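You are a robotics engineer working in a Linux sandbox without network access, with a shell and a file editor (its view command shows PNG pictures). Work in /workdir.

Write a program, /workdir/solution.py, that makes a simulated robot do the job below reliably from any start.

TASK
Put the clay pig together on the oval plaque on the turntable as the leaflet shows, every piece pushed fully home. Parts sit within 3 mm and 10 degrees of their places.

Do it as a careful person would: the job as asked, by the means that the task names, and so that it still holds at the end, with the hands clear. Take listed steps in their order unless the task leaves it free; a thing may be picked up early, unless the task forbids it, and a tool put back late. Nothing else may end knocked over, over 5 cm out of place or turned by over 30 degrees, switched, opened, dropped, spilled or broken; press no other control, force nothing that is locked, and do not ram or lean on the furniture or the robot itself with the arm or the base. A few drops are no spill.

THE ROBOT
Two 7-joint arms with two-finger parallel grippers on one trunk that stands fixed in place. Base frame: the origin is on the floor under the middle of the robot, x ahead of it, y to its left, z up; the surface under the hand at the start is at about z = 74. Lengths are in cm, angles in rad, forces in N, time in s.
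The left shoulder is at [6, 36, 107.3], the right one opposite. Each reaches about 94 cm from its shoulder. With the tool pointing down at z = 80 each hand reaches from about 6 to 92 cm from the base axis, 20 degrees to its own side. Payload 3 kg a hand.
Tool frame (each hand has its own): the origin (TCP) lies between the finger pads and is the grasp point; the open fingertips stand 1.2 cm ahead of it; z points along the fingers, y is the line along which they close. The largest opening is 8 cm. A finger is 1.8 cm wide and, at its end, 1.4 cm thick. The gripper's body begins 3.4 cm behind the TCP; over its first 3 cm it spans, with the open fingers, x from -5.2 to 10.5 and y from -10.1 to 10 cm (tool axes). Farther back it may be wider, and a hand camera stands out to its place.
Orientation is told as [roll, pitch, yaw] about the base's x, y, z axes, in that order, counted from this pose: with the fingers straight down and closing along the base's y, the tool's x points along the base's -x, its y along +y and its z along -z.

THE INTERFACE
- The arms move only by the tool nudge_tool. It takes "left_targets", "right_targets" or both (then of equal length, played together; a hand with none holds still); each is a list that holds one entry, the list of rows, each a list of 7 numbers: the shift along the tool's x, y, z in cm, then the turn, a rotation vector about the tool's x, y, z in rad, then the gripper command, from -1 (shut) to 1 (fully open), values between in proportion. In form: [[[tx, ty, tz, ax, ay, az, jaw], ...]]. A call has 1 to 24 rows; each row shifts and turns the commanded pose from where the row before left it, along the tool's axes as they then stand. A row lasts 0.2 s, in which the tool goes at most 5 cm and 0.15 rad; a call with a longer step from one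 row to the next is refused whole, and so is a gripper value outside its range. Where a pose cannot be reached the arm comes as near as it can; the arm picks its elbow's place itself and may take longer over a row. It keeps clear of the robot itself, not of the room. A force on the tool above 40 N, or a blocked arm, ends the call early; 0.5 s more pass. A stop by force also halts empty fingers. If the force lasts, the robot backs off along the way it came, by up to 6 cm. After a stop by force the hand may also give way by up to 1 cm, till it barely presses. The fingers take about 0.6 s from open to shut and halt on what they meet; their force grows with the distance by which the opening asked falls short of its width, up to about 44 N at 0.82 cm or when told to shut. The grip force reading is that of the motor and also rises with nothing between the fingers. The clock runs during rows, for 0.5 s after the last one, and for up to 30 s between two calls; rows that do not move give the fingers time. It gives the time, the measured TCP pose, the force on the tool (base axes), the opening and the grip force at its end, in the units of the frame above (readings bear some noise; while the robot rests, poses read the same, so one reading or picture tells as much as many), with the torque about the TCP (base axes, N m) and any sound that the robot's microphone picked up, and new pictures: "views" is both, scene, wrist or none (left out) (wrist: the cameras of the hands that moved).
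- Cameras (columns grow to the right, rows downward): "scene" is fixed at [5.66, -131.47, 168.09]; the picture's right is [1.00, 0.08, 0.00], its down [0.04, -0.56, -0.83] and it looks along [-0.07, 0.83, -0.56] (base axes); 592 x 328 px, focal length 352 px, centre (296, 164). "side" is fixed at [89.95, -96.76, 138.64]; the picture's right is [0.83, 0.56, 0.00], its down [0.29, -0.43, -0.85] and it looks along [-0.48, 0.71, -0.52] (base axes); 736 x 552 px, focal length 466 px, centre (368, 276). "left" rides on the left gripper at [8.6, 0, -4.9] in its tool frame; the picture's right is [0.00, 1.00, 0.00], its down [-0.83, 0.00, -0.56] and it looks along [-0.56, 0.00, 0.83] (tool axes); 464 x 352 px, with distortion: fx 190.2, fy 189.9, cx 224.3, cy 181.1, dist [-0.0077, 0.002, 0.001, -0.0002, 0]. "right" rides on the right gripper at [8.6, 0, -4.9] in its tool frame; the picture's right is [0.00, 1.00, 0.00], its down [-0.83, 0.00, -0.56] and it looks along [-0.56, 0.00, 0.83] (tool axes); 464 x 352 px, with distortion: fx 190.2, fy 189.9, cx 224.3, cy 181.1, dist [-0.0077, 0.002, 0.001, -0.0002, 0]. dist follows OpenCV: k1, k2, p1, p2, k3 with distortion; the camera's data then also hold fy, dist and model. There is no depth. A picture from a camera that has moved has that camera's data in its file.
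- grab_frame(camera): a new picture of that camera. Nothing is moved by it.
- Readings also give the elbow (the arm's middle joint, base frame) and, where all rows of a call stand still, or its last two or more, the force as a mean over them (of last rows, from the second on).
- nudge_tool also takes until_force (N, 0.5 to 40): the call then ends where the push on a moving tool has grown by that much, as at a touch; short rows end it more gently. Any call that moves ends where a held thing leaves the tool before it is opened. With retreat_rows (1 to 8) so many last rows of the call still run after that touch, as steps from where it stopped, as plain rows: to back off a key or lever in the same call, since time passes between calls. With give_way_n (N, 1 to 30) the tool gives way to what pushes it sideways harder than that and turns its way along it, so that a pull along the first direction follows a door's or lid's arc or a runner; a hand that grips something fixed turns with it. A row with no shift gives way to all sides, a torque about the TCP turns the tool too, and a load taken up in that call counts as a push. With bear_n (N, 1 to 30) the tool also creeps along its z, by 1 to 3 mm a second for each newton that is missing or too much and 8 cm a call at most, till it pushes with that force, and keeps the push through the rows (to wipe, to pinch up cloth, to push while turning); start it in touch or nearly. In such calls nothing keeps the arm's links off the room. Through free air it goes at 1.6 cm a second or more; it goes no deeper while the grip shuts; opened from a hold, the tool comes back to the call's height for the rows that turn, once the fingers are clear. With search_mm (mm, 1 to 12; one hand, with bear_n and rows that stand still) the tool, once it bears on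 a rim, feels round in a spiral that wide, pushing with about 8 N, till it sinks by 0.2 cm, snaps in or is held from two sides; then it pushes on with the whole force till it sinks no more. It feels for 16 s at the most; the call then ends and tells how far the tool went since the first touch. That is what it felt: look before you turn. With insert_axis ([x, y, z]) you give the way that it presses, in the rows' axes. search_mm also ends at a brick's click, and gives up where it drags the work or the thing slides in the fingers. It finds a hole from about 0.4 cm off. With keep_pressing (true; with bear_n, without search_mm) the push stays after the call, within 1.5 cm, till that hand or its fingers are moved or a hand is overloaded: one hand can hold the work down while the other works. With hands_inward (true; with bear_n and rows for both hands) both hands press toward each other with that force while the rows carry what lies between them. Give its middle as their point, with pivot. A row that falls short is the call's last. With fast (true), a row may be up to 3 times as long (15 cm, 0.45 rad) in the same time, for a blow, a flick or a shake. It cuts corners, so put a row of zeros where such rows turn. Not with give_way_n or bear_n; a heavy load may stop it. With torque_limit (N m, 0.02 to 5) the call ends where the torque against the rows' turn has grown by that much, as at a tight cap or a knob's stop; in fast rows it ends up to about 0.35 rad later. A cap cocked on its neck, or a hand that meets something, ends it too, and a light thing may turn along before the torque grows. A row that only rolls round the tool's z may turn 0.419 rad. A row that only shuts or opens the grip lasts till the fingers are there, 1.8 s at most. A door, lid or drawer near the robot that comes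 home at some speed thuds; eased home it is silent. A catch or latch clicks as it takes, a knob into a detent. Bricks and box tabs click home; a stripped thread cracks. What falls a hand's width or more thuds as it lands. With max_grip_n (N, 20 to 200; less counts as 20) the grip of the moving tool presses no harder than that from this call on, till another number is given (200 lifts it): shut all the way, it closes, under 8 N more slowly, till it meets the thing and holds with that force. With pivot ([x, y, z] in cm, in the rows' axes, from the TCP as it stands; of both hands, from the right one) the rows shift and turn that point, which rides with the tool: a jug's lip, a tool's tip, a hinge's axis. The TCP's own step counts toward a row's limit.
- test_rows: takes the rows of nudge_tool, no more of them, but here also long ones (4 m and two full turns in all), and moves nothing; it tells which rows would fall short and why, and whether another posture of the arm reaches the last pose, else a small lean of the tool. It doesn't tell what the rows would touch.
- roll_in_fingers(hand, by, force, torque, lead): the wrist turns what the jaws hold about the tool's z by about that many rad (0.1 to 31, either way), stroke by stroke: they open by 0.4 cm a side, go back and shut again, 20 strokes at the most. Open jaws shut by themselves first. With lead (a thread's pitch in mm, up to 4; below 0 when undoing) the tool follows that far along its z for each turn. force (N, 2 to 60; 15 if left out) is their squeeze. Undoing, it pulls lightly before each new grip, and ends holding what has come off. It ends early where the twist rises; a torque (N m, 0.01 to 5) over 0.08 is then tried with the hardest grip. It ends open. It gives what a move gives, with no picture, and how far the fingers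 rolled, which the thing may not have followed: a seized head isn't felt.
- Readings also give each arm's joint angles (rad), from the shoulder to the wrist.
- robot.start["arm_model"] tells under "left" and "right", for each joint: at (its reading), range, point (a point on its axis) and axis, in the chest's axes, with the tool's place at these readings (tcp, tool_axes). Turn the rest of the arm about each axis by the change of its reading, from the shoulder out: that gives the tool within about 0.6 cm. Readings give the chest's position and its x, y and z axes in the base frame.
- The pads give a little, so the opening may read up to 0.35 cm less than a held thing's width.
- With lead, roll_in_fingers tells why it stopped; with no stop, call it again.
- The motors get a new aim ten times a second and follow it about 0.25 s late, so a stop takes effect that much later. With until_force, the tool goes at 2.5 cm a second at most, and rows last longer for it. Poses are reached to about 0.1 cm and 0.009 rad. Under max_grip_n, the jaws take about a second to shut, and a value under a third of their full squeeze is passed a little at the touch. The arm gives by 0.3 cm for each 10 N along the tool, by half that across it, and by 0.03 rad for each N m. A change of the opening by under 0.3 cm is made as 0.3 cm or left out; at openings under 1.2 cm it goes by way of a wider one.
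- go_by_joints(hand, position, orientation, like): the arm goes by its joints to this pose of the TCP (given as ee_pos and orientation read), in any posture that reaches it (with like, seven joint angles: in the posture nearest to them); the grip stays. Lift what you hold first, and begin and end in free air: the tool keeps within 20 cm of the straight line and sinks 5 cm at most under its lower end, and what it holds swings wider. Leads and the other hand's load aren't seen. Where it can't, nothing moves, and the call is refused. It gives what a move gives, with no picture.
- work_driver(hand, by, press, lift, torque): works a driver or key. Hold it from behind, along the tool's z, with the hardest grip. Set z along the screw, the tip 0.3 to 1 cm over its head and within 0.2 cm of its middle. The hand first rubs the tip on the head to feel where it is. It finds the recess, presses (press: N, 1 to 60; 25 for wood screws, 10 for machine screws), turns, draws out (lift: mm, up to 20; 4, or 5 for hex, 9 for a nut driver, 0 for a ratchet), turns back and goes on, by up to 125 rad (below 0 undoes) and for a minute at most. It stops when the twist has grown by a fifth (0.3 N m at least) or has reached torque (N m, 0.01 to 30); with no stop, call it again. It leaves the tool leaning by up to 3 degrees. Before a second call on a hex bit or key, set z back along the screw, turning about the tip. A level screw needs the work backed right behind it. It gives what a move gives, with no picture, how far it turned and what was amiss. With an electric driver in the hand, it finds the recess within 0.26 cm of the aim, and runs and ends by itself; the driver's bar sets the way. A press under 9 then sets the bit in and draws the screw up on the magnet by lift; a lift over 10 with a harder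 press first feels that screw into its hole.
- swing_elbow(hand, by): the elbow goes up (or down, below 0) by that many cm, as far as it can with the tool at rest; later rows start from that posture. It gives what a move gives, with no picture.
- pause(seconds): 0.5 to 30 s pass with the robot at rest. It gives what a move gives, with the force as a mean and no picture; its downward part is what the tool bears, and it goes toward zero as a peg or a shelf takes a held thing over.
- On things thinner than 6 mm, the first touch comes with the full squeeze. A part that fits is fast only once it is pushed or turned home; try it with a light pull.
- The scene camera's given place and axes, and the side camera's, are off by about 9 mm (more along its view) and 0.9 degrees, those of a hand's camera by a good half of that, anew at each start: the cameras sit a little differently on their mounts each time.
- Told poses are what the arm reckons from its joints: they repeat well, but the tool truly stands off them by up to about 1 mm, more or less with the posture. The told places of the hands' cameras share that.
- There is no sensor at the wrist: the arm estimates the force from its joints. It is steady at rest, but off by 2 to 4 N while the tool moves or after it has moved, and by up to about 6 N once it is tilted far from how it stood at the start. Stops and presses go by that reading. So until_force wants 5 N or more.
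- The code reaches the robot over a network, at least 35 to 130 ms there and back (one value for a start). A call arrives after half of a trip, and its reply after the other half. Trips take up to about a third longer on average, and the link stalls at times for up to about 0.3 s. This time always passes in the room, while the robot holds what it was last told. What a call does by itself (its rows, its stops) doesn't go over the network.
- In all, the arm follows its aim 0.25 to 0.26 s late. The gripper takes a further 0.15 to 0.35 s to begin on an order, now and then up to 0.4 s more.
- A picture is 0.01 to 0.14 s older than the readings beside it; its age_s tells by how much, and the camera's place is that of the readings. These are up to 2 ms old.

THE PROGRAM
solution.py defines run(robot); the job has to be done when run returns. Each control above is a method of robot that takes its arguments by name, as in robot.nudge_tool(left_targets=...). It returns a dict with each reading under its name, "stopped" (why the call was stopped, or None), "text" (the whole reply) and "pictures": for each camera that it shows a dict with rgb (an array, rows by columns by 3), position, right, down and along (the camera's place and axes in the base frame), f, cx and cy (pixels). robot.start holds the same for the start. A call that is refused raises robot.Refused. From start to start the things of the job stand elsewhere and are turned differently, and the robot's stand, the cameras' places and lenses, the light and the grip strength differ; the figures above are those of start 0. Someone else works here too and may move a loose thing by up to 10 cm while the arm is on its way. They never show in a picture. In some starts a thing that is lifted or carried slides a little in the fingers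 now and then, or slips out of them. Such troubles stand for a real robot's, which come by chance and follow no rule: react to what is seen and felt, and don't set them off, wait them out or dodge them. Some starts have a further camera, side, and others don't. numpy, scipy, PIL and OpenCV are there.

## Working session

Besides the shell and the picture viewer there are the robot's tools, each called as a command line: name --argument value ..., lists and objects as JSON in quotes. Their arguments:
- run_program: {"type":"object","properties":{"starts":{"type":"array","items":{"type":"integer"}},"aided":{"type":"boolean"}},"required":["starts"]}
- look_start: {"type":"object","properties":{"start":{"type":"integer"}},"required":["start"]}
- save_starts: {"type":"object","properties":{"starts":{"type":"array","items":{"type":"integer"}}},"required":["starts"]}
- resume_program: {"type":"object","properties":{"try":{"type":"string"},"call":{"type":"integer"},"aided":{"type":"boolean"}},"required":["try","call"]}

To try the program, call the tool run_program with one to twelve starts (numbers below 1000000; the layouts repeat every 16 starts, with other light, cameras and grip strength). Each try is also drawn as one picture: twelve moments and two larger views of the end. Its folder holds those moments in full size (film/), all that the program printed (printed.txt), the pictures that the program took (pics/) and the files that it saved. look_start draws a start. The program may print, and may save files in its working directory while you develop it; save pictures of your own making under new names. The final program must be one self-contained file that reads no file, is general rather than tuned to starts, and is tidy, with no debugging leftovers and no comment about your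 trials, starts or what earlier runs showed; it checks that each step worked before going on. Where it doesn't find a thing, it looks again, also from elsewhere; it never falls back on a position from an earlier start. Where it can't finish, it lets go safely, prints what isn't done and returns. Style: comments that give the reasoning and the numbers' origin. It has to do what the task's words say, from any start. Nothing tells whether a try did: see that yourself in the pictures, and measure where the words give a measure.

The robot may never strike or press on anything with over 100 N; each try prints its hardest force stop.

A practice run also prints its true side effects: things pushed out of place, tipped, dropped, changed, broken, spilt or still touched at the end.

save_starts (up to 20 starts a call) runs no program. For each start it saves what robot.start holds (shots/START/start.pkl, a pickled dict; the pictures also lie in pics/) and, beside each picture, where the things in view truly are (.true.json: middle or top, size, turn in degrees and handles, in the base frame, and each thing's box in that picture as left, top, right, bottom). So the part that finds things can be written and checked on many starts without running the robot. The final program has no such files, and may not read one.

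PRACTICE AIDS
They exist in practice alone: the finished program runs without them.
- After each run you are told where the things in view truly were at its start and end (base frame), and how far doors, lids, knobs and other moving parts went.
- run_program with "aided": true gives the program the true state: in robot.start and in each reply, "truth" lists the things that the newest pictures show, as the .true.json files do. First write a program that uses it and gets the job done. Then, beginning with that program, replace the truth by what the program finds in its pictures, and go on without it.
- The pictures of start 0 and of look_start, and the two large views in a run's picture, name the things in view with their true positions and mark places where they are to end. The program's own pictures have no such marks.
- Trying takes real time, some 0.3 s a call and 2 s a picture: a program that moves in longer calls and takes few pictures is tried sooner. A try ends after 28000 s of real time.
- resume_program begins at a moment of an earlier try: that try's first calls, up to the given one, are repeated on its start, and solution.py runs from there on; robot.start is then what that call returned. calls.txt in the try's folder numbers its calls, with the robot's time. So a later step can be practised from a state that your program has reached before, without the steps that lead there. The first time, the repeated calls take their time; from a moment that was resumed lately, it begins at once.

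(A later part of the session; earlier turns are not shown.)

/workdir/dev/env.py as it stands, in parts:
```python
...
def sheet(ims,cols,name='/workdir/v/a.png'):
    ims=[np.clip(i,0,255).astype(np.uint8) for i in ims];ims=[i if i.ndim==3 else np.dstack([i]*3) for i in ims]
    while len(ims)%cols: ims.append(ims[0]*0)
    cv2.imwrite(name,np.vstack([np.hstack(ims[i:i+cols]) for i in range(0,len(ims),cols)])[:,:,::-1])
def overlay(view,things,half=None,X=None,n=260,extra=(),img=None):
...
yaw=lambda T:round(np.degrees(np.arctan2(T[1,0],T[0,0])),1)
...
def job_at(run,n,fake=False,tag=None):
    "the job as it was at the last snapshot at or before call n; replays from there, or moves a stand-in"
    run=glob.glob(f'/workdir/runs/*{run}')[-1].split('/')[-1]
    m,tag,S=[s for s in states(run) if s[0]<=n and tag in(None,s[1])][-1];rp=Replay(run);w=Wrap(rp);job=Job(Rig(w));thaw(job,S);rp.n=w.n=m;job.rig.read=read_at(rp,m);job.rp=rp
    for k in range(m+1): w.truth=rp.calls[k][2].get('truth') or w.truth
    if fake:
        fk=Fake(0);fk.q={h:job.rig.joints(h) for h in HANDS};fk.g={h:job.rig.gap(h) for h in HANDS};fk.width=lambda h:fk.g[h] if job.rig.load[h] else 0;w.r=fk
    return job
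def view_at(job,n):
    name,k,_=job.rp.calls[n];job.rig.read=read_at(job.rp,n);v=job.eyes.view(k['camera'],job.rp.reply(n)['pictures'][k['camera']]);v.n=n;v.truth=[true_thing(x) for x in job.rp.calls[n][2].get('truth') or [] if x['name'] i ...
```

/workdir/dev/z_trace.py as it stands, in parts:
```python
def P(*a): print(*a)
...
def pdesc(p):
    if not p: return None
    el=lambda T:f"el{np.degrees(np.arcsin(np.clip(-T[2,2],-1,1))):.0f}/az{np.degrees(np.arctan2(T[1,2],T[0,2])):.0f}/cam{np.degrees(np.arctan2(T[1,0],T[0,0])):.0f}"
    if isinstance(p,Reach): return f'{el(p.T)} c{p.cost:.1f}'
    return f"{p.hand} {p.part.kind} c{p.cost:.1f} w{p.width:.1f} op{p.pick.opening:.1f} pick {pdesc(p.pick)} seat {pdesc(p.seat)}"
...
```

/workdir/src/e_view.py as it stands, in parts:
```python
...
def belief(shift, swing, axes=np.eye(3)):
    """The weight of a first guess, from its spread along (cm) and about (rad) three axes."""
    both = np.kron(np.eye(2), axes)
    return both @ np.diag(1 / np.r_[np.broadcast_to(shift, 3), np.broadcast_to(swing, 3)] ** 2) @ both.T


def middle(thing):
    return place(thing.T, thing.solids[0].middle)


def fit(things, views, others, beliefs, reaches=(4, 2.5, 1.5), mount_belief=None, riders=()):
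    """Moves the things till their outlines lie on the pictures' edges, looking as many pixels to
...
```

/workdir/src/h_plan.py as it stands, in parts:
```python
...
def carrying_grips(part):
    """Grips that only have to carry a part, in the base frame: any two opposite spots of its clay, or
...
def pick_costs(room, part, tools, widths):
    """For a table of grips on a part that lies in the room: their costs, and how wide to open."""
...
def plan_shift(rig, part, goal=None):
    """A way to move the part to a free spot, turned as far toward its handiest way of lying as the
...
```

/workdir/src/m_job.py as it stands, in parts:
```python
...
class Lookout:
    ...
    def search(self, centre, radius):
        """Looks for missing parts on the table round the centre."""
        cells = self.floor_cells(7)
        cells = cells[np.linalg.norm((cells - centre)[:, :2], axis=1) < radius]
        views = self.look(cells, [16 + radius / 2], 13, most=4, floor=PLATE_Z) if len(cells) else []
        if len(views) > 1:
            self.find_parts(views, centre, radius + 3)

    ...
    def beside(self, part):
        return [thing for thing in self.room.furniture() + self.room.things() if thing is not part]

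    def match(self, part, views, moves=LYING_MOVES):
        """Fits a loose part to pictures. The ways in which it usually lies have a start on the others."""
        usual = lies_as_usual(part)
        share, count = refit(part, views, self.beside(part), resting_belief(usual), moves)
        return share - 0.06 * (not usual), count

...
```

```bash
cd /workdir && cat src/f_room.py src/d_parts.py
```

```text
# ----------------------------------------------------------------------------------------------
# What the arms have to keep clear of
# ----------------------------------------------------------------------------------------------
TABLE_Z, BOARD_Z, BLOCK_Z, PLATE_Z = 74.0, 74.9, 76.7, 80.9
BOARD_HALF = np.array([16.0, 45.0])         # the ware board, with the turntable in its middle
PLATE_RADIUS, PLATE_THICKNESS, FOOT_RADIUS = 14.0, 1.2, 9.0
BLOCK_HALF = 8.5
BLOCK_HOLES = [(x, y) for x in (-6, 6) for y in (-6, 0, 6)] + [(0, 0)]
WALL_Y = 61.0                               # from the turntable's middle
LEAFLET_SIZE, LEAFLET_SLOPE = (42.0, 29.7), 60 * DEG    # an A3 sheet
TABLE_FRONT, TABLE_BACK, TABLE_END = -20.5, 36.0, -55.0     # the part of it that is in reach

# The origins lie in the middles of the plate's and the block's tops and of the leaflet's lower edge.
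# Solids of the colour "vague" only hide things: the turntable's foot and the leaflet's stand.
SHAPES["turntable"] = [Solid(lathe([(-PLATE_THICKNESS, PLATE_RADIUS), (0, PLATE_RADIUS)], sides=72), "white"),
                       Solid(lathe([(BOARD_Z - PLATE_Z, FOOT_RADIUS), (-PLATE_THICKNESS, FOOT_RADIUS)]), "vague")]
SHAPES["block"] = ([Solid(box((-BLOCK_HALF, -BLOCK_HALF, BOARD_Z - BLOCK_Z), (BLOCK_HALF, BLOCK_HALF, 0)), "wood")]
                   + [mark(pose(at=(x, y, 0)), HOLE_RADIUS) for x, y in BLOCK_HOLES])
SHAPES["leaflet"] = [Solid(box((0, y, low), (0.1, y + LEAFLET_SIZE[0] / 3, high)), "paper")
                     for y in LEAFLET_SIZE[0] * (np.arange(3) / 3 - 0.5)
                     for low, high in ((0, 10), (10, LEAFLET_SIZE[1]))]
SHAPES["leaflet"].append(Solid([(x, y * LEAFLET_SIZE[0], z) for y in (-0.5, 0.5)
                                for x, z in ((0.2, 0), (0.2, LEAFLET_SIZE[1]), (19, 11))], "vague"))

# Boxes (low and high corner) in the tool's frame; those of the palm have 3 mm to spare. A finger's
# y counts from its pad, and it thickens from 1.4 cm at the tip to 2.6 cm at the root.
FINGER = np.array([[(-0.9, 0, 0.2), (0.9, 1.6, 1.2)], [(-0.95, 0, -1.4), (0.95, 2.1, 0.2)],
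                   [(-1.1, 0, -3.4), (1.1, 2.7, -1.4)]], np.float32)
PALM = np.array([[(-2.4, -10.6, -5.5), (2.4, 10.6, -3.15)], [(-3.0, -10.6, -8), (3.0, 10.6, -5.5)],
                 [(-3.5, -10.6, -12.6), (3.5, 10.6, -8)], [(-5.5, -2.2, -9.8), (-2, 2.2, -4.2)],
                 [(6.9, -2.2, -8.9), (11.5, 2.2, -4.7)], [(3, -1.2, -10.6), (7.5, 1.2, -6.8)]], np.float32)
# Balls (x, y, z, radius) round the right arm, in the four frames of Arm.links. The left is its mirror image.
ARM_BALLS = [np.array(balls, float) for balls in (
    [(0, 5.5, 0, 6.3), (0, -5.5, 0, 6.3), (-6, 0, 5, 6.5), (-8.25, 0, 11, 6.2), (-8.25, 0, 17, 6)],
    [(0, 5, -17, 5), (0, 8, -11, 4), (0, 9, -6, 4), (0, 8.2, 0, 5.5), (0, 2, 0, 5.6)],
    [(-8.8, 0, -3.5, 5.2), (-8.8, 0, 2, 5.2), (-4, 0, 0, 5.8)],
    [(0, 0, -14, 4.6), (0, -6, -13, 3.0), (0, 6, -13, 3.0)])]
BALL_RADII = np.concatenate(ARM_BALLS)[:, 3] + 1.0
SHOULDER_RADIUS = 13.0                      # of the columns that carry the arms, at their widest
MAST_X, MAST_RADIUS = -17.0, 5.0            # the post between them
SHAPES["finger"] = [Solid(box(low - 0.1, high + 0.1), "vague") for low, high in FINGER]
SHAPES["gripper"] = [Solid(box(low, high), "vague") for low, high in PALM]
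SHAPES["palm"] = SHAPES["gripper"][:1]      # all that its own camera can see of it


def gripper_at(tool, gap, body="gripper"):
    return [thing_at(body, tool)] + [thing_at("finger", tool @ pose(about(2, a)) @ pose(at=gap / 2 * EY))
                                     for a in (0, np.pi)]


def box_skin(boxes, spacing):
    points = []
    for low, high in boxes:
        axes = [np.linspace(a, b, int((b - a) / spacing) + 2) for a, b in zip(low, high)]
        grid = np.stack(np.meshgrid(*axes), -1).reshape(-1, 3)
        points.append(grid[np.any(np.isclose(grid, low) | np.isclose(grid, high), 1)])
    return np.concatenate(points).astype(np.float32)


FINGER_SKIN, PALM_SKIN = box_skin(FINGER, 1.0), box_skin(PALM, 2.2)


def gripper_skin(gap):
    finger = FINGER_SKIN + np.float32([0, gap / 2, 0])
    return np.r_[finger, finger * np.float32([1, -1, 1]), PALM_SKIN]


def outside_box(x, y, z, low, high):
    """How far points lie outside a box, along the axis on which they are farthest out."""
    return np.maximum(np.maximum(np.maximum(low[0] - x, x - high[0]), np.maximum(low[1] - y, y - high[1])),
                      np.maximum(low[2] - z, z - high[2]))


def outside_gripper(points, gap, fingers=True):
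    """The same for the whole gripper, of points in the tool's frame."""
    x, y, z = points[..., 0], np.abs(points[..., 1]), points[..., 2]
    boxes = list(PALM) + list(FINGER + np.float32([0, gap / 2, 0])) * fingers
    return np.minimum.reduce([outside_box(x, y, z, *corners) for corners in boxes])


def arm_balls(arm, q):
    return np.concatenate([place(frame, balls[:, :3] * (1, arm.sign[0], 1))
                           for frame, balls in zip(arm.links(q), ARM_BALLS)], -2)


def skin(thing):
    """Points on the thing, in its own frame."""
    return np.concatenate([solid.skin for solid in thing.solids if solid.colour != "dark"])


def clearance_to(thing, tools, gap, fingers=True, enough=2.0):
    """For each tool pose how far the gripper stays from the thing, up to enough."""
    points, out = skin(thing), np.full(len(tools), enough)
    centre = (points.min(0) + points.max(0)) / 2
    local = (inverse(tools) @ thing.T).astype(np.float32)
    rough = outside_gripper(place(local, centre), gap, fingers) - np.linalg.norm(points - centre, axis=1).max()
    near = np.flatnonzero(rough < enough)
    for some in np.array_split(near, len(near) * len(points) // 100000 + 1) if len(near) else ():
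        out[some] = np.minimum(outside_gripper(place(local[some], points), gap, fingers).min(1), enough)
    return out


class Room:
    """The furniture and the kit."""

    def __init__(self, turntable, block, leaflet, plaque):
        self.turntable, self.block, self.leaflet, self.plaque = turntable, block, leaflet, plaque
        self.centre = turntable.T[:2, 3].copy()     # of the board: where the turntable stood at first
        self.facing = plaque.T[:3, :3]              # and how the plaque then lay
        self.built, self.loose = [], []

    def slide_turntable(self, by):
        carry([self.turntable, self.plaque] + self.built, shifted(self.turntable.T, by))

    def way_back(self):
        """From where the turntable is to where it stood at first."""
        return np.r_[self.centre - self.turntable.T[:2, 3], 0]

    def turn_back(self):
        """The angle from how the plaque lies to how it lay at first."""
        return roll_of(self.plaque.T[:3, :3].T @ self.facing)

    def beyond_plate(self, points):
        """How far the points lie outside the plate's rim, seen from above."""
        x, y = np.float32(self.turntable.T[:2, 3])
        return np.hypot(points[..., 0] - x, points[..., 1] - y) - PLATE_RADIUS

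    def furniture(self):
        return [self.turntable, self.block, self.leaflet]

    def things(self):
        return [self.plaque] + self.built + self.loose

    def floor(self, points, inset=0.0):
        """The height of the top that lies under the points, of which each counts that much smaller."""
        raised = points[..., 2] > PLATE_Z - 0.6
        on_plaque = np.linalg.norm(place(inverse(self.plaque.T), points)[..., :2] / (PLAQUE_RADII - inset), axis=-1) < 1
        on_block = np.abs(place(inverse(self.block.T), points)[..., :2]).max(-1) < BLOCK_HALF - inset
        on_board = np.all(np.abs(points[..., :2] - self.centre) < BOARD_HALF - inset, -1)
        return np.select([raised & on_plaque, raised & (self.beyond_plate(points) < -inset), on_block, on_board],
                         [PLATE_Z + PLAQUE_TOP, PLATE_Z, BLOCK_Z, BOARD_Z], TABLE_Z)

    def inside_table(self, points):
        """How far the points lie within the table's outline, seen from above."""
        x, y = np.moveaxis(points[..., :2] - self.centre, -1, 0)
        return np.minimum.reduce([x - TABLE_FRONT, TABLE_BACK - x, y - TABLE_END, WALL_Y - y])

    def on_table(self, points):
        return self.inside_table(points) > 0

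    def meets_table(self, eye, rays):
        return self.on_table(eye + rays * (TABLE_Z - eye[2]) / np.minimum(rays[:, 2:], -1e-3))

    def distance(self, points):
        """How far the points are from the furniture."""
        x, y, z = np.moveaxis(points, -1, 0)
        beyond = self.beyond_plate(points)
        half = LEAFLET_SIZE[0] / 2 + 0.5        # the leaflet and its stand, with 0.5 cm to spare
        boxes = [(np.eye(4), np.r_[self.centre - BOARD_HALF, 0], np.r_[self.centre + BOARD_HALF, BOARD_Z]),
                 (self.block.T, (-BLOCK_HALF, -BLOCK_HALF, -9), (BLOCK_HALF, BLOCK_HALF, 0)),
                 (self.leaflet.T, (-0.5, -half, -1), (25, half, LEAFLET_SIZE[1] + 0.5))]
        return np.minimum.reduce(
            [z - TABLE_Z, np.float32(self.centre[1] + WALL_Y) - y,
             np.maximum(beyond - 0.2, np.abs(z - PLATE_Z + PLATE_THICKNESS / 2) - PLATE_THICKNESS / 2),
             np.maximum(beyond + PLATE_RADIUS - FOOT_RADIUS, z - PLATE_Z)]
            + [outside_box(*np.moveaxis(place(inverse(T).astype(np.float32), points), -1, 0),
                           np.float32(low), np.float32(high)) for T, low, high in boxes])

    def clearance(self, tools, gap, but=(), floor=-np.inf):
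        """For each tool pose how far the gripper stays from everything; poses that fall under floor
        are not looked at further."""
        points, out = gripper_skin(gap), np.zeros(len(tools))
        for i in range(0, len(tools), 200):
            out[i:i + 200] = self.distance(place(tools[i:i + 200].astype(np.float32), points)).min(1)
        for thing in self.things():
            alive = out > floor
            if thing not in but and alive.any():
                out[alive] = np.minimum(out[alive], clearance_to(thing, tools[alive], gap))
        return out

    def ball_clearance(self, centres, radii):
        """The same for sets of balls, of which the last axis but one runs through a set."""
        out = self.distance(centres)
        bounds = [place(thing.T, solid.points) for thing in self.things() for solid in thing.solids
                  if solid.colour != "dark"]
        if bounds:
            low, high = np.array([(p.min(0), p.max(0)) for p in bounds]).swapaxes(0, 1)
            beyond = np.maximum(np.maximum(low - centres[..., None, :], centres[..., None, :] - high), 0)
            out = np.minimum(out, np.linalg.norm(beyond, axis=-1).min(-1))
        return (out - radii).min(-1)


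# ----------------------------------------------------------------------------------------------
# The kit. Sizes are the parts' outlines as the hand cameras show them; profiles are (height,
# radius). A part's origin is the middle of the face that it sits on, its z points away from that
# face, and the pig looks along -y.
# ----------------------------------------------------------------------------------------------
DOWEL = 1.22                # how far dowels and pegs stand out
DOWEL_RADIUS = 0.275
HOLE_RADIUS = 0.29
PLAQUE_TOP, ROD_TOP, ROD_AT = 1.32, 10.0, 1.2
PLAQUE_RADII = np.array([7.98, 6.22])
BODY_TOP, COLLAR_TOP, HEAD_TOP = 5.51, 1.155, 4.68
PEGS = {"trotter": [(2.62, -3.62), (-2.62, -3.62)], "apple": [(5.74, 0)]}
ARM_FACES = [face_at((s * 1.70, -1.58, 3.63), s * 46, 25.5) for s in (1, -1)]
TAIL_FACE = face_at((0, 2.56, 2.0), 180, 26)
EAR_FACES = [face_at((s * 1.945, 0, 3.81), s * 90, 41) for s in (1, -1)]
SNOUT_FACE = face_at((0, -2.37, 2.17), 0, 20)
HAT_FACE = pose(at=(0, 0, HEAD_TOP))
SNOUT_TOP, NOSTRIL_AT = 1.46, 0.42
TROTTER_STRETCH = 1.345     # its length over its width
UNDERSIDE = pose(about(0, np.pi))


def rounded(profile, stretch=1.0, sides=28):
    return lathe(profile, stretch, sides, rings=2 * len(profile) - 1)


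def pin(foot, tip):
    """A dowel or peg on the z axis, chamfered at its tip."""
    shoulder = tip - 0.19 * np.sign(tip - foot)
    return lathe([(foot, DOWEL_RADIUS), (shoulder, DOWEL_RADIUS), (tip, DOWEL_RADIUS - 0.125)], sides=16)


def make_shapes():
    dowel = Solid(pin(0, -DOWEL), "wood")
    torso = cut(rounded([(0, 1.88), (0.6, 2.49), (1.4, 2.79), (2.3, 2.81), (3.3, 2.72), (4.4, 2.39),
                         (BODY_TOP, 1.58)], sides=48), ARM_FACES)
    head_faces = EAR_FACES + [SNOUT_FACE, HAT_FACE]
    skull = cut(rounded([(0, 1.53), (0.5, 2.18), (1.2, 2.6), (2.1, 2.75), (3.1, 2.59), (4.0, 2.12),
                         (HEAD_TOP + 0.02, 1.23)], sides=48), head_faces)
    rod = np.r_[box((-0.4, -0.4, PLAQUE_TOP), (0.4, 0.4, ROD_TOP - 0.25)),
                box((-0.17, -0.17, ROD_TOP - 0.1), (0.17, 0.17, ROD_TOP))]
    return {
        "plaque": [Solid(lathe([(0, 0.994), (PLAQUE_TOP - 0.35, 1), (PLAQUE_TOP, 0.971)], sides=48)
                         * np.r_[PLAQUE_RADII, 1], "cream"),
                   Solid(rod + (0, ROD_AT, 0), "wood")]
        + [Solid(pin(0, 1.27) + (*at, PLAQUE_TOP), "wood") for at in PEGS["trotter"] + PEGS["apple"]],
        "body": [Solid(cut(torso, [TAIL_FACE]), "clay"),
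                 Solid(torso[(place(inverse(TAIL_FACE), torso)[:, 1] < -2.7) & (torso[:, 1] > 0)], "clay"),
                 mark(pose(about(2, np.pi / 4), (0, 0, BODY_TOP)), 0.594, sides=4)]
        + [mark(face, HOLE_RADIUS) for face in ARM_FACES + [TAIL_FACE]],
        "head": [Solid(skull, "clay")] + [mark(face, HOLE_RADIUS) for face in head_faces]
        + [Solid(ball((s * 1.147, -2.05, 3.6), 0.235), "dark") for s in (1, -1)],
        "collar": [Solid(rounded([(0, 1.83), (0.58, 2.11), (COLLAR_TOP, 1.86)]), "red"),
                   mark(pose(at=(0, 0, COLLAR_TOP)), 0.63), mark(UNDERSIDE, 0.63)],
        "apple": [Solid(rounded([(0, 0.79), (0.4, 1.11), (1.0, 1.3), (1.6, 1.31), (2.16, 1.14), (2.45, 0.62),
                                 (2.5, 0.05)]), "red"),
                  Solid(ball((0, 0, 2.62), (0.13, 0.13, 0.35)), "dark"), mark(UNDERSIDE, HOLE_RADIUS)],
        "trotter": [Solid(rounded([(0, 0.98), (0.4, 1.18), (0.9, 1.225), (1.4, 1.155), (1.93, 0.87), (2.15, 0.43),
                                   (2.2, 0.03)], TROTTER_STRETCH), "clay"), mark(UNDERSIDE, HOLE_RADIUS)],
        "arm": [Solid(rounded([(0, 0.70), (0.7, 0.83), (1.5, 0.865), (2.1, 0.83), (2.67, 0.70), (2.93, 0.34),
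                               (2.98, 0.03)]), "clay"), dowel],
        "ear": [Solid(rounded([(0, 0.86), (0.4, 1.01), (0.9, 1.07), (1.5, 0.97), (2.1, 0.65), (2.7, 0.16)],
                              0.54), "clay"), dowel],
        "snout": [Solid(rounded([(0, 1.01), (0.73, 1.135), (SNOUT_TOP, 1.02)]), "clay"), dowel]
        + [mark(pose(at=(s * NOSTRIL_AT, 0, SNOUT_TOP)), 0.2, 1.45) for s in (1, -1)],
        "tail": [Solid(lathe([(0, 0.65), (1.8, 0.667), (2.3, 0.35)]), "clay"), dowel],
        "hat": [Solid(rounded([(0, 0.88), (0.5, 0.92), (1.1, 0.86), (1.7, 0.71), (2.4, 0.45)]), "red"), dowel,
                Solid(lathe([(2.4, 0.45), (2.8, 0.2)]), "red"), Solid(ball((0, 0, 2.99), 0.28), "white")],
    }


SHAPES = make_shapes()


@dataclass
class Kind:
    waist: float            # the height at which the part is widest, and so is gripped
    width: float            # across x there
    depth: float            # across y there
    turns: int              # in how many turns about z it looks the same; 0 for a round part
    stroke: float           # how far it slides from the first touch till it is home
    tilts: tuple            # degrees from upright at which it rests on a top; the first is the handiest
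    fill: float = 1.0       # how much of its shape the clay fills: the tail is a coil

    @property
    def long_axis(self):
        """x or y: the one that stays level when the part lies on its side."""
        return int(self.depth > self.width)


KINDS = {
    "body": Kind(2.9, 5.5, 5.5, 1, ROD_TOP - PLAQUE_TOP, (0,)),
    "apple": Kind(1.35, 2.6, 2.6, 0, 1.27, (0,)),
    "trotter": Kind(1.0, 2.35, 3.2, 1, 1.27, (0, 90, 148, 180)),
    "arm": Kind(1.5, 1.68, 1.68, 0, DOWEL, (90, 0)),
    "collar": Kind(0.6, 4.1, 4.1, 0, ROD_TOP - PLAQUE_TOP - BODY_TOP, (0,)),
    "tail": Kind(1.5, 1.35, 1.35, 0, DOWEL, (90, 0), 0.8),
    "head": Kind(2.15, 5.35, 5.35, 1, ROD_TOP - PLAQUE_TOP - BODY_TOP - COLLAR_TOP, (0,)),
    "snout": Kind(0.73, 2.25, 2.25, 2, DOWEL, (90, 0, 180)),
    "ear": Kind(0.95, 2.13, 1.2, 2, DOWEL, (90, 0)),
    "hat": Kind(0.6, 1.8, 1.8, 0, DOWEL, (106, 0)),
}

MARKED = ("trotter", "snout")       # only a small mark tells how these are turned

# The leaflet's order: each part's kind, the part that takes it, and its place on that one.
STEPS = ([("body", "plaque", pose(at=(0, ROD_AT, PLAQUE_TOP)))]
         + [(kind, "plaque", pose(at=(*at, PLAQUE_TOP))) for kind in ("apple", "trotter") for at in PEGS[kind]]
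         + [("arm", "body", face) for face in ARM_FACES]
         + [("collar", "plaque", pose(at=(0, ROD_AT, PLAQUE_TOP + BODY_TOP))), ("tail", "body", TAIL_FACE),
            ("head", "plaque", pose(at=(0, ROD_AT, PLAQUE_TOP + BODY_TOP + COLLAR_TOP))),
            ("snout", "head", SNOUT_FACE)]
         + [("ear", "head", face) for face in EAR_FACES] + [("hat", "head", HAT_FACE)])


def thing_at(kind, T):
    return Thing(kind, SHAPES[kind], T)
```

```bash
cd /workdir && cat > /tmp/p.py <<'EOF'
import glob,re,collections
R=collections.defaultdict(list)
for d in sorted(glob.glob('/workdir/runs/0[12]*_start*')):
    try: L=open(d+'/log.txt').read().split('\n')
    except: continue
    last=None;pend=None
    for l in L:
        s=l.strip()
        if s.startswith('== '): last=None
        m=re.match(r'plan_shift \S+ (\w+) (\w+) c(\S+) w(\S+) op(\S+) pick el(-?\d+)',s)
        if m: last=m
        if last and s.startswith('#') and ' j0.0' in s and 'nudge 1r [0 0 0]' in s:
            g=re.search(r' g(\S+)/',s)[1];pend=[d.split('/')[-1].replace('_start',':'),last[2],float(last[4]),float(last[3]),g,'ok'];R[last[2]].append(pend);last=None
        elif pend and s.startswith('Step') : pend[5]='FAIL' if 'grip' in s else 'slip' if 'slipped' in s else pend[5];pend=None
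        elif s.startswith('== '): pend=None
for k,v in R.items():
    v.sort(key=lambda x:x[2]);c=collections.Counter((x[2],x[5]) for x in v);print(k,' '.join(f'w{a}{"" if b=="ok" else b}x{n}' for (a,b),n in c.items()))
    print('    ',[(x[0],x[2],x[3],x[4]) for x in v if x[5]!='ok'])
EOF
python3 /tmp/p.py | cut -c1-700
```

```text
(no output)
```

```bash
cd /workdir && export OPENBLAS_NUM_THREADS=1 && cat > /tmp/t.py <<'EOF'
exec(open('/workdir/dev/env.py').read())
job=job_at('028_start87',386,tag='advance');room=job.room;rig=job.rig
V=[view_at(job,n) for n in range(381,388) if job.rp.calls[n][0]=='grab_frame']
tail=[p for p in room.loose if p.kind=='tail'][0];job.match(tail,V);P(middle(tail),tail.T[:3,2])
P(room.block.T[:3,3],yaw(room.block.T));P(pdesc(plan_shift(rig,tail)))
ims=[overlay(v,[room.block,tail]) for v in V[:2]]
P(fit([room.block],V,[t for t in job.beside(room.block)],[belief((1,1,.01),(.001,.001,.1))],(12,6,3,1.5)));P(room.block.T[:3,3],yaw(room.block.T));P(pdesc(plan_shift(rig,tail)))
ims+=[overlay(v,[room.block,tail]) for v in V[:2]]
sheet(ims,2)
tools,widths,gc=carrying_grips(tail);c,op=pick_costs(room,tail,tools,widths)
for w in np.unique(widths): P(w,np.isfinite(gc[:,widths==w]).sum(),np.isfinite((c+gc)[:,widths==w]).sum(),(c+gc)[:,widths==w].min().round(1))
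EOF
python3 /tmp/t.py
```

```text
[ 50.05 -25.6   75.57] [-0.14 -0.99  0.  ]
[ 59.09 -23.02  76.7 ] -0.0
None
[[225.3 279. ]]
[ 59.54 -23.73  76.69] 4.5
right tail c7.5 w2.5 op4.1 pick el90/az0/cam12 c0.6 seat el90/az0/cam-18 c0.5
1.4 462 0 inf
2.4 508 0 inf
2.5 622 8 7.5
3.3 100 0 inf
3.4 176 0 inf
3.5 636 0 inf
3.6 462 10 10.7
```

View /workdir/v/a.png

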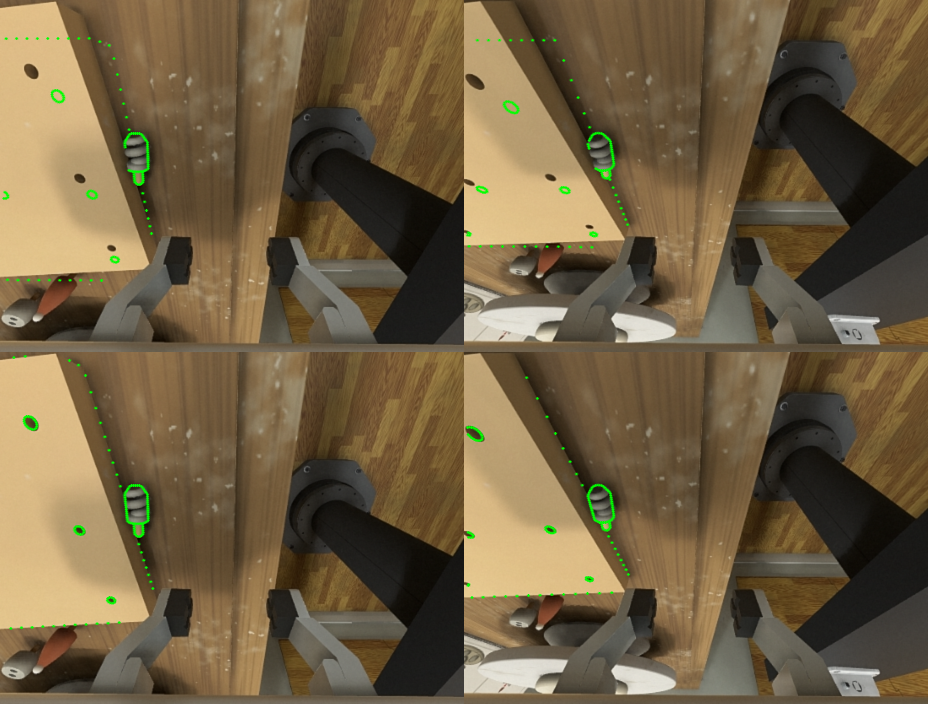

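```bash
cd /workdir && grep -n "^#372\|^#373" runs/028_start87/log.txt | cut -c1-150; sed -i "s/'nudge 1r \[0 0 0\]' in s/re.search(r'nudge 1r \\\\[[-0. ]*\\\\]',s)/" /tmp/p.py; python3 /tmp/p.py | cut -c1-800
```

```text
520:#372  524.8 r nudge 1r [0. 0. 0.] j0.0  -> [48.21, -24.47, 76.36] F[-1.58, 0.6, -0.06] M[0.02, 0.11, 0.02] g0.0/24.4 
521:#373  526.2 r nudge 1r [0. 0. 0.] j4.1  -> [48.2, -24.48, 76.36] F[-1.37, 0.5, -0.21] M[0.03, 0.11, 0.02] g4.09/0.0 
trotter w2.4x5 w2.5x26 w3.1x2 w3.2x4 w3.3x51
     []
tail w1.4x9 w2.5x7 w2.5FAILx1 w2.6x2 w3.5x3
     [('028:87', 2.5, 7.4, '0.0')]
arm w1.7x8 w1.8x1 w2.8FAILx1 w3.0FAILx4 w3.1x19 w3.1slipx2 w3.2x2 w4.2x3 w4.2FAILx1
     [('018:2', 2.8, 12.9, '1.51'), ('016:2', 3.0, 5.1, '1.51'), ('016:3', 3.0, 5.8, '1.5'), ('017:2', 3.0, 7.9, '1.51'), ('017:3', 3.0, 7.9, '1.52'), ('017:2', 3.1, 7.1, '2.92'), ('018:4', 3.1, 7.7, '2.92'), ('028:91', 4.2, 13.6, '2.98')]
ear w2.1x4 w2.2x18 w2.3x4 w2.4x4 w2.7FAILx1 w2.9x16 w2.9FAILx1 w3.9slipx1 w3.9x2 w4.0x3
     [('016:5', 2.7, 6.9, '2.02'), ('027:73', 2.9, 8.9, '0.0'), ('018:2', 3.9, 10.7, '3.74')]
snout w2.3x14
     []
hat w1.8x1 w1.9x41 w2.7FAILx1
     [('016:8', 2.7, 5.9, '1.69')]
collar w3.7FAILx1 w4.2x6
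     [('023:3', 3.7, 29.1, '1.08')]
```

```bash
cd /workdir && for s in 95 80 88 89 93; do echo "--- $s"; ./lg 028_start$s | sed -E 's/( mo:-)+/ mo-/g; s/( sh:-)+/ sh-/g' | grep "<\|!\|PLATE\|push\|SPIN\|tw:\|\*\*\*\*\*\*\*\*" | grep -v "^FINAL" | cut -c1-900; done
```

```text
--- 95
apple@82: insp mo:l4.5 <Step 2: the apple is not where it was seen> @91 sear parts @97 insp mo:r5.5 @112 se:c0.8 x54**** v744/3 ok [0 0 1] 0d
collar@338: insp mo- make mo:l5.7 sh:l28.9F <Step 7: the grip on the collar failed> @352 sear parts @358 insp mo- make mo:l5.7 sh:l27.5F <Step 7: the grip on the collar failed> @369 sear parts @375 insp mo- make mo:l5.7 sh:l27.6F <Step 7: the grip on the collar failed> @386 sear parts @392 insp mo- make mo:l5.4 sh:l28.1F <Step 7: the grip on the collar failed> @403 sear parts @409 insp mo- make mo:l5.4 sh:l27.5 !#418 stopped in row 6 (left hand): the force on the tool passed its limit a! <Step 7: the grip on the collar failed> @420 sear parts @426 insp mo- make mo:l5.4 sh:l27.4F <Step 7: the grip on the collar failed> @437 sear parts['tail', 'head', 'snout', 'ear', 'ear', 'hat'] @443 insp mo- make mo:l5.4 sh:l27.7F <Step 7: the grip on the collar failed> @454 sear parts['tail', 'head', 'snout', 'ear', 'ear', 'hat'] @460 insp mo- make mo:l5.4 sh:l27.4F <Step 7: the grip on the collar fail
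tail@568: PLATE parts['tail', 'head', 'snout', 'ear', 'ear', 'hat'] @583 parts @623 insp mo:r9.5 @635 se:c0.7 x116***** v0/0 v34/0 ok [0 1 0] 6d
--- 80
body@0: parts @39 insp mo:l4.0 !#51 stopped in row 4 (left hand): the held thing left the tool; the comman! <Step 1: the body slipped out> @52 sear parts @58 insp mo:l3.6 @70 se:c0.7 x56***** v393/3 ok [0 -1 0] 0d
trotter@131: insp insp mo:l5.0 mo- @150 se:c0.8 x115* <Step 3: the trotter has shifted in the fingers> @159 se:c5.2 x51* way_2.1s_None way_1.8s_None way_2.0s_None* <Step 3: the trotter has shifted in the fingers> @178 se:c0.6 x114**** v132/0 ok [0 -1 0] 0d
trotter@208: PROV @212 mo- make sh- sh:l5.1 sh:l7.5 sh:l4.5 sh:l4.3 sh:l7.3 sl:0] push find @225 mo- make mo:l5.9 sh:l4.8 lay @240 push find @252 insp mo:l5.9 @264 se:c0.9 x116**** v132/0 ok [0 1 0] 0d
tail@419: insp mo- make sh- sh:r5.2 sh- sh:r5.2 sh:r5.2 sl:0] push find @448 mo:r10.7 @457 se:c0.5 x121***** v6/1 v34/2 ok [-1 1 0] 6d
head@491: push find @504 insp <Step 9: the head is not where it was seen> @513 sear parts @519 insp mo:l0.5 @530 se:c0.2 x104**** v1059/12 ok [0 0 0] 0d
snout@552: insp Nr-7? Nr-57? Nr-7? Nr-57? mo- make mo:r10.7 sh:l9.7 Nl-64? lay Nl-72? @572 insp Nr57 Nr85 Nr-23 Nr5 <Step 10: the snout is not where it was seen> @580 sear parts @586 insp Nr82? Nr-25 mo:r10.8 Nr89? @607 se:c1.4 Nr-76? x121* Nr-74?* Nr-76?* Nr-74?* Nr-71?****** v0/0 v113/0 ok [0 -2 1] 10d
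ear@713: mo:r10.1 @722 se:c3.2 <Step 12: the pig is not where it was> @729 find @737 se:c3.4 x103***** v27/0 ok [-3 -1 0] 8d
--- 88
collar@319: insp mo:l5.7 !#334 stopped in row 4 (left hand): the held thing left the tool; the comman! @335 se:c0.5 <Step 7: the collar slipped out> @337 sear parts['collar'] @348 PLATE parts['collar'] @358 parts @401 insp mo:l5.7 @414 se:c0.3 x107**** v647/5 ok [1 -1 0] 0d
tail@438: insp mo:r13.1 mo:r10.4 sh:r9.5 lay @458 insp mo:r10.2 <Step 8: the grip on the tail failed> @471 sear parts @482 insp mo:r10.6 <Step 8: the grip on the tail failed> @495 sear parts @501 insp mo:r10.7 <Step 8: the grip on the tail failed> @514 sear parts @529 insp mo:r9.8 <Step 8: the grip on the tail failed> @542 sear parts @557 insp mo:r9.8 <Step 8: the grip on the tail failed> @570 sear parts @585 PLATE parts['tail', 'head', 'snout', 'ear', 'ear', 'hat'] @595 parts @633 insp mo:r9.5 @649 se:c0.2 x83****** v0/0 v28/2 ok [0 1 0] 6d
snout@721: insp Nr2 Nr2 Nr0 Nr-1 mo:r6.9 Nr1 @735 se:c2.3 Nr-13 x52* <Step 10: the snout has shifted in the fingers> @744 se:c2.3 Nr0 x48* Nr0* Nr0* Nr1* Nr0* Nr0* v91/0 ok [-1 -1 0] 9d
--- 89
snout@442: insp Nr-41? Nr-10? Nr-41? Nr-10? mo- make mo:r7.7 sh:r9.7 Nr-42? lay Nr-90?F @463 insp Nr-63 Nr-34? Nr0 Nr29? mo:r6.5 Nr17? @474 se:- lay Nr24? @479 insp Nr11 Nr-27? Nr0 Nr-38? mo:r6.4 Nr12? @490 se:- lay Nr-4? @495 insp Nr-3? Nr-37? Nr-3? Nr-37? mo:r7.9 Nr-8? @506 se:c0.5 way_1.3s_None way_1.3s_None Nl69 x126* Nl-1 Nl-1* <Step 10: the snout has shifted in the fingers> @520 se:- lay Nr62?F @531 insp Nl3 Nl3 Nl0 Nl0 mo:r6.9 Nr-1 @547 se:c0.9 Nr0 Nl-3 x50* Nr1 Nl0* Nr0 Nl-2* Nr0 Nl-1* Nr1 Nl-1* v84/6 ok [0 -2 1] 9d
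--- 93
snout@406: insp Nr-70? Nr-70? Nr-70? Nr-89? Nr-70? <Step 10: the snout is not where it was seen> @415 sear parts @421 insp Nr-70? Nr61? Nr-7? Nr-70? Nr61? Nr-7? mo- make mo:r7.5 sh:r5.6 Nr24? lay Nr29? @440 insp Nr38? Nr70 Nr-32? Nr0 mo:r7.3 Nr23 @452 se:- lay Nr0F @458 insp Nr1 mo:r7.4 Nr-10 @472 se:- lay Nr-4 @477 insp Nr45 Nr0 mo:r6.2 Nr17? @490 se:- lay Nr31?F @496 insp Nr24? Nr-8? Nr11 mo:r6.2 Nr35? @511 se:c0.6 Nl1 x124* Nl0* Nl-1* Nl0* Nl0* Nl-1* v23/0 ok [0 -2 1] 10d
ear@545: PROV Nr1 Nr0 @550 insp insp mo:r10.3 mo:l10.3 @568 se:c2.8 x112******** v27/0 ok [3 0 0] 7d
ear@604: mo:l9.8 @617 se:c2.1 x124******** v32/0 ok [-2 0 0] 8d
```

```bash
cd /workdir && ./lg 028_start95 338 358 -v | cut -c1-200 | grep -v "go_by" | head -40; ./lg 028_start95 414 421 -v | cut -c1-260; ./lg 028_start95 460 570 | sed -E 's/( mo:-)+/ mo-/g; s/( sh:-)+/ sh-/g' | cut -c1-1200
```

```text
votes arm [20 1] v2
CHECK TRUE [-1.5 -1.6 1] 8d
== step 6 collar call 338 t 492
-- inspect ['collar']
refit collar 0.84 236 v2 0.0s
refit collar 0.85 236 v2 0.0s
confirm collar [42.89 12.5 75.18] [0.41 -0.03 -0.91] [err collar [-0.1 -0.1 -0.5] 148d]
plan_move 1.0s None
-- make_room [6]
plan_move 0.9s left collar c5.7 w4.1 op5.7 pick el90/az-64/cam-156 c0.6 seat el90/az-166/cam80 c0.3
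plan_shift 2.3s left collar c28.9 w4.2 op5.8 pick el81/az-4/cam-4 c1.0 seat el36/az26/cam26 c1.9
#345 503.9 l nudge 1r [0 0 0] j5.8 -> [43.6, 14.32, 84.78] F[-0.09, -1.59, 0.39] M[0.1, 0.07, -0.03] g5.73/0.1
refit collar 0.79 99 v1 0.0s
confirm collar [42.81 12.56 75.15] [0.39 -0.01 -0.92] [err collar [-0.9 0.5 -0.7] 148d]
#350 514.9 l nudge 6r [-0.86 0 5.43] j5.8 {'until_force': 8} -> [42.56, 12.46, 76.01] F[0.8, -0.6, 2.6] M[0.08, 0.2, 0.07] g5.73/0.0 stopped in row 6 (left hand): the force on the tool changed by as m
#351 515.6 l nudge 1r [0 0 0] j5.8 -> [42.56, 12.47, 76.01] F[1.33, -0.51, 2.45] M[0.09, 0.17, 0.04] g5.73/0.0
#352 516.9 l nudge 3r [0.75 -0.06 -5.17] j5.8 -> [42.46, 12.6, 81.17] F[1.6, 1.5, 2.2] M[-0.12, 0.23, 0.06] g5.73/0.1
Step 7: the grip on the collar failed
== step 6 collar call 352 t 517
-- search [array([42.89, 12.5 , 75.18]), 11]
-- parts 0s missing [] sno[47 -17]t0 tai[71 -37]t90 ear[72 -18]t90 ear[56 -35]t75 hat[71 -21]t106 hea[67 39]t0 col[43 13]t156
== step 6 collar call 358 t 523
-- inspect ['collar']

#414 600.7 l nudge 1r [0 0 0] j5.8 -> [42.48, 5.94, 84.02] F[1.34, -0.58, 1.28] M[0.09, 0.17, -0.01] g5.73/0.0
#415 603.8 l go_by -> [36.36, 15.53, 87.89] F[0.1, -0.4, 1.1] M[0.03, -0.17, -0.05] g5.73/0.1
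#416 605.5 l go_by -> [39.58, 12.54, 80.02] F[-1.5, -0.9, 1.8] M[0.09, -0.13, 0.22] g5.73/0.0
refit collar 0.82 126 v1 0.0s
confirm collar [42.85 12.54 75.22] [0.39 -0.02 -0.92] [err collar [-0.5 0.3 -0] 149d]
#418 608.5 l nudge 6r [2.46 0 4.92] j5.8 {'until_force': 8} -> [42.45, 12.56, 75.92] F[0.5, -0.4, 2.6] M[0.06, 0.08, 0.27] g5.73/0.0 stopped in row 6 (left hand): the force on the tool passed its limit at 40 N 
#419 609.2 l nudge 1r [0 0 0] j5.8 -> [42.44, 12.55, 75.93] F[0.38, -0.28, 2.63] M[0.04, 0.07, 0.26] g5.73/0.0
#420 610.5 l nudge 3r [-2.22 0.05 -4.54] j5.8 -> [39.57, 12.54, 80.12] F[0.8, -0.4, -0.4] M[-0.04, -0.07, -0.05] g5.73/0.1
Step 7: the grip on the collar failed
== step 6 collar call 420 t 610
-- search [array([42.79, 12.5 , 75.25]), 11]
#421 612.4 l go_by -> [36.41, 15.59, 87.93] F[-0.3, 1.1, 1.5] M[-0.2, 0.14, -0.19] g5.73/0.0

 mo- make mo:l5.4 sh:l27.4F <Step 7: the grip on the collar failed>
collar@473: sear parts['tail', 'head', 'snout', 'ear', 'ear', 'hat'] @479 insp mo- make mo:l5.4 sh:l27.3F <Step 7: the grip on the collar failed> @490 sear parts['tail', 'head', 'snout', 'ear', 'ear', 'hat'] @496 insp mo- make mo:l5.4 sh:l27.3F <Step 7: the grip on the collar failed> @507 sear parts['tail', 'head', 'snout', 'ear', 'ear', 'hat'] @513 insp mo- make mo:l5.4 sh:l27.9 lay sear parts['tail', 'head', 'snout', 'ear', 'ear', 'hat'] @535 insp mo:l5.4 @546 se:c0.2 x109**** v706/4 ok [0 0 0] 0d
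tail@568: PLATE
```

```bash
cd /workdir && cat dev/show_insp.py; ./lg 028_start88 438 500 -v | cut -c1-200 | grep -v "go_by\|^refit" | head -60
```

```text
# show_insp KIND RUN:call ... : the views of the inspect that begins at that call, with the pose before and after, and the truth
exec(open('/workdir/dev/env.py').read())
ims=[];kind=sys.argv[1]
for a in sys.argv[2:]:
    run,n=a.split(':');n=int(n);job=job_at(run,n,tag='advance');n=job.rig.robot.n;nxt=[s[0] for s in states(glob.glob(f'/workdir/runs/*{run}')[-1].split('/')[-1]) if s[0]>n][0]
    V=[view_at(job,m) for m in range(n+1,nxt+1) if job.rp.calls[m][0]=='grab_frame']
    p=[t for t in job.room.loose if t.kind==kind and t not in job.inspected][0];V=[v for v in V if v.scale(middle(p))>8][:3];T0=p.T
    r=job.match(p,V);tr=min([t for t in V[0].truth if t.kind==kind],key=lambda t:np.linalg.norm(middle(t)-middle(p)));P(a,r,middle(p),p.T[:3,2],'true',middle(tr),tr.T[:3,2],job.match(tr,V))
    ims+=[overlay(v,[p],3,middle(p),190,job.beside(p)) for v in V]+[np.zeros((190,190,3))]*(3-len(V))+[overlay(v,[tr],3,middle(p),190,job.beside(p)) for v in V]+[np.zeros((190,190,3))]*(3-len(V))
sheet(ims,6)
votes collar [647 5] v2
CHECK TRUE [1 -1 0.2] 0d
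== step 7 tail call 438 t 618
-- inspect ['tail']
confirm tail [51.98 -49.37 75.57] [-0.98 -0.2 0] [err tail [69.6 -185.1 -0.3] 38d]
plan_move 0.9s right tail c13.1 w1.4 op2.0 pick el45/az12/cam12 c2.9 seat el69/az160/cam-172 c0.4
plan_move 0.3s right tail c10.4 w1.4 op3.0 pick el52/az12/cam12 c1.2 seat el79/az-180/cam-180 c0.9
plan_shift 1.2s right tail c9.5 w2.5 op3.2 pick el90/az0/cam82 c0.9 seat el90/az0/cam82 c0.6
#446 633.2 r nudge 1r [0 0 0] j3.2 -> [57.07, -54.68, 82.28] F[-1.5, -0.97, 0.16] M[0.06, -0.17, 0.04] g3.13/0.1
confirm tail [51.99 -49.35 75.57] [-0.99 -0.17 0] [err tail [69.8 -185 -0.3] 40d]
#450 641.1 r nudge 6r [0 0 5.5] j3.2 {'until_force': 8} -> [51.99, -49.96, 76.32] F[-1.9, 0.8, 0.9] M[0.03, -0.17, 0.09] g3.13/0.2
#451 642.0 r nudge 1r [0 0 0] j0.0 -> [51.99, -49.96, 76.33] F[-1.89, 0.78, 0.99] M[0.04, -0.17, 0.09] g2.73/23.2
#452 643.4 r nudge 4r [0 0 -5.5] j0.0 -> [51.94, -49.97, 81.91] F[-0.7, 0.6, -1.5] M[0.01, -0.02, -0.07] g2.73/23.0
load [0.98 1.03 0.76] [-0.34 -0.94 0] [err tail [69.6 -185.2 55.5] 38d]
-- lay_down ['right']
load [0.98 1.03 0.76] [-0.34 -0.94 0] [err tail [352.1 -191.7 40.8] 38d]
#456 649.2 r nudge 6r [0 0 5.02] j0.0 {'until_force': 8} -> [80.23, -50.69, 75.43] F[-1.9, -0.4, -0.9] M[0.04, -0.15, -0.04] g2.73/23.0
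#457 650.7 r nudge 1r [0 0 0] j3.5 -> [80.22, -50.69, 75.43] F[-1.99, -0.31, -0.71] M[0.04, -0.16, -0.02] g3.54/0.1
#458 652.1 r nudge 4r [0 0 -5.02] j3.5 -> [80.19, -50.69, 80.47] F[-1.5, 0.3, -2.8] M[0.04, -0.11, 0.0] g3.54/0.1
== step 7 tail call 458 t 652
-- inspect ['tail']
confirm tail [80.29 -50.1 74.67] [-0.96 -0.26 0] [err tail [352.7 -192.4 -9.3] 35d]
plan_move 1.0s right tail c10.2 w1.4 op3.0 pick el53/az15/cam15 c1.1 seat el79/az-180/cam-180 c0.9
#465 663.0 r nudge 1r [0 0 0] j3.0 -> [83.32, -57.11, 80.39] F[-1.94, 1.36, 0.13] M[-0.18, -0.22, 0.03] g2.94/0.0
confirm tail [80.27 -50.09 74.67] [-0.96 -0.26 0] [err tail [352.5 -192.3 -9.3] 35d]
#468 667.9 r nudge 6r [-3.35 0 4.36] j3.0 {'until_force': 8} -> [79.9, -50.18, 75.65] F[-0.9, 2.5, 1.2] M[-0.31, -0.07, -0.26] g2.94/0.0
#469 669.1 r nudge 1r [0 0 0] j0.0 -> [79.9, -50.18, 75.65] F[-0.91, 2.57, 1.14] M[-0.31, -0.09, -0.24] g1.94/22.8
#470 670.7 r nudge 1r [0 0 0] j3.0 -> [79.9, -50.18, 75.65] F[-0.9, 2.58, 1.12] M[-0.31, -0.08, -0.24] g2.94/0.0
#471 671.8 r nudge 3r [3.35 -0 -4.36] j3.0 -> [79.91, -50.2, 81.03] F[-0.8, 2.2, 0.3] M[-0.31, -0.17, -0.23] g2.94/0.0
Step 8: the grip on the tail failed
== step 7 tail call 471 t 672
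-- search [array([80.29, -50.1 , 74.67]), 11]
-- parts 0s missing [] hea[67 24]t0 sno[59 -27]t0 hat[70 -27]t0 ear[45 -31]t88 ear[58 -50]t90 tai[80 -50]t90
== step 7 tail call 482 t 688
-- inspect ['tail']
confirm tail [80.27 -50.1 74.67] [-0.97 -0.25 -0] [err tail [352.6 -192.4 -9.3] 36d]
plan_move 1.0s right tail c10.6 w1.4 op3.0 pick el52/az14/cam14 c1.5 seat el79/az-180/cam-180 c0.9
#489 698.6 r nudge 1r [0 0 0] j3.0 -> [73.26, -46.88, 80.48] F[0.2, -0.36, -0.22] M[0.04, 0.1, -0.01] g2.94/0.1
confirm tail [80.2 -50.13 74.67] [-0.97 -0.26 -0] [err tail [351.8 -192.7 -9.3] 35d]
#492 703.9 r nudge 6r [-3.35 -0 4.36] j3.0 {'until_force': 8} -> [79.86, -50.19, 75.63] F[-1.2, 1.8, 2.9] M[-0.2, -0.01, -0.11] g2.94/0.0
#493 705.0 r nudge 1r [0 0 0] j0.0 -> [79.86, -50.19, 75.62] F[-1.15, 1.72, 2.78] M[-0.19, 0.0, -0.1] g1.94/22.7
#494 706.2 r nudge 1r [0 0 0] j3.0 -> [79.86, -50.19, 75.62] F[-1.19, 1.72, 2.76] M[-0.22, -0.03, -0.12] g2.94/0.0
#495 707.5 r nudge 3r [3.35 0 -4.36] j3.0 -> [79.87, -50.13, 81.16] F[-0.1, 1.5, 0.2] M[-0.22, 0.02, -0.09] g2.94/0.1
Step 8: the grip on the tail failed
== step 7 tail call 495 t 708
-- search [array([80.27, -50.1 , 74.67]), 11]
-- parts 0s missing [] hea[67 24]t0 sno[59 -27]t0 hat[70 -27]t0 ear[45 -31]t88 ear[58 -50]t90 tai[80 -50]t90
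== step 7 tail call 501 t 713
-- inspect ['tail']
```

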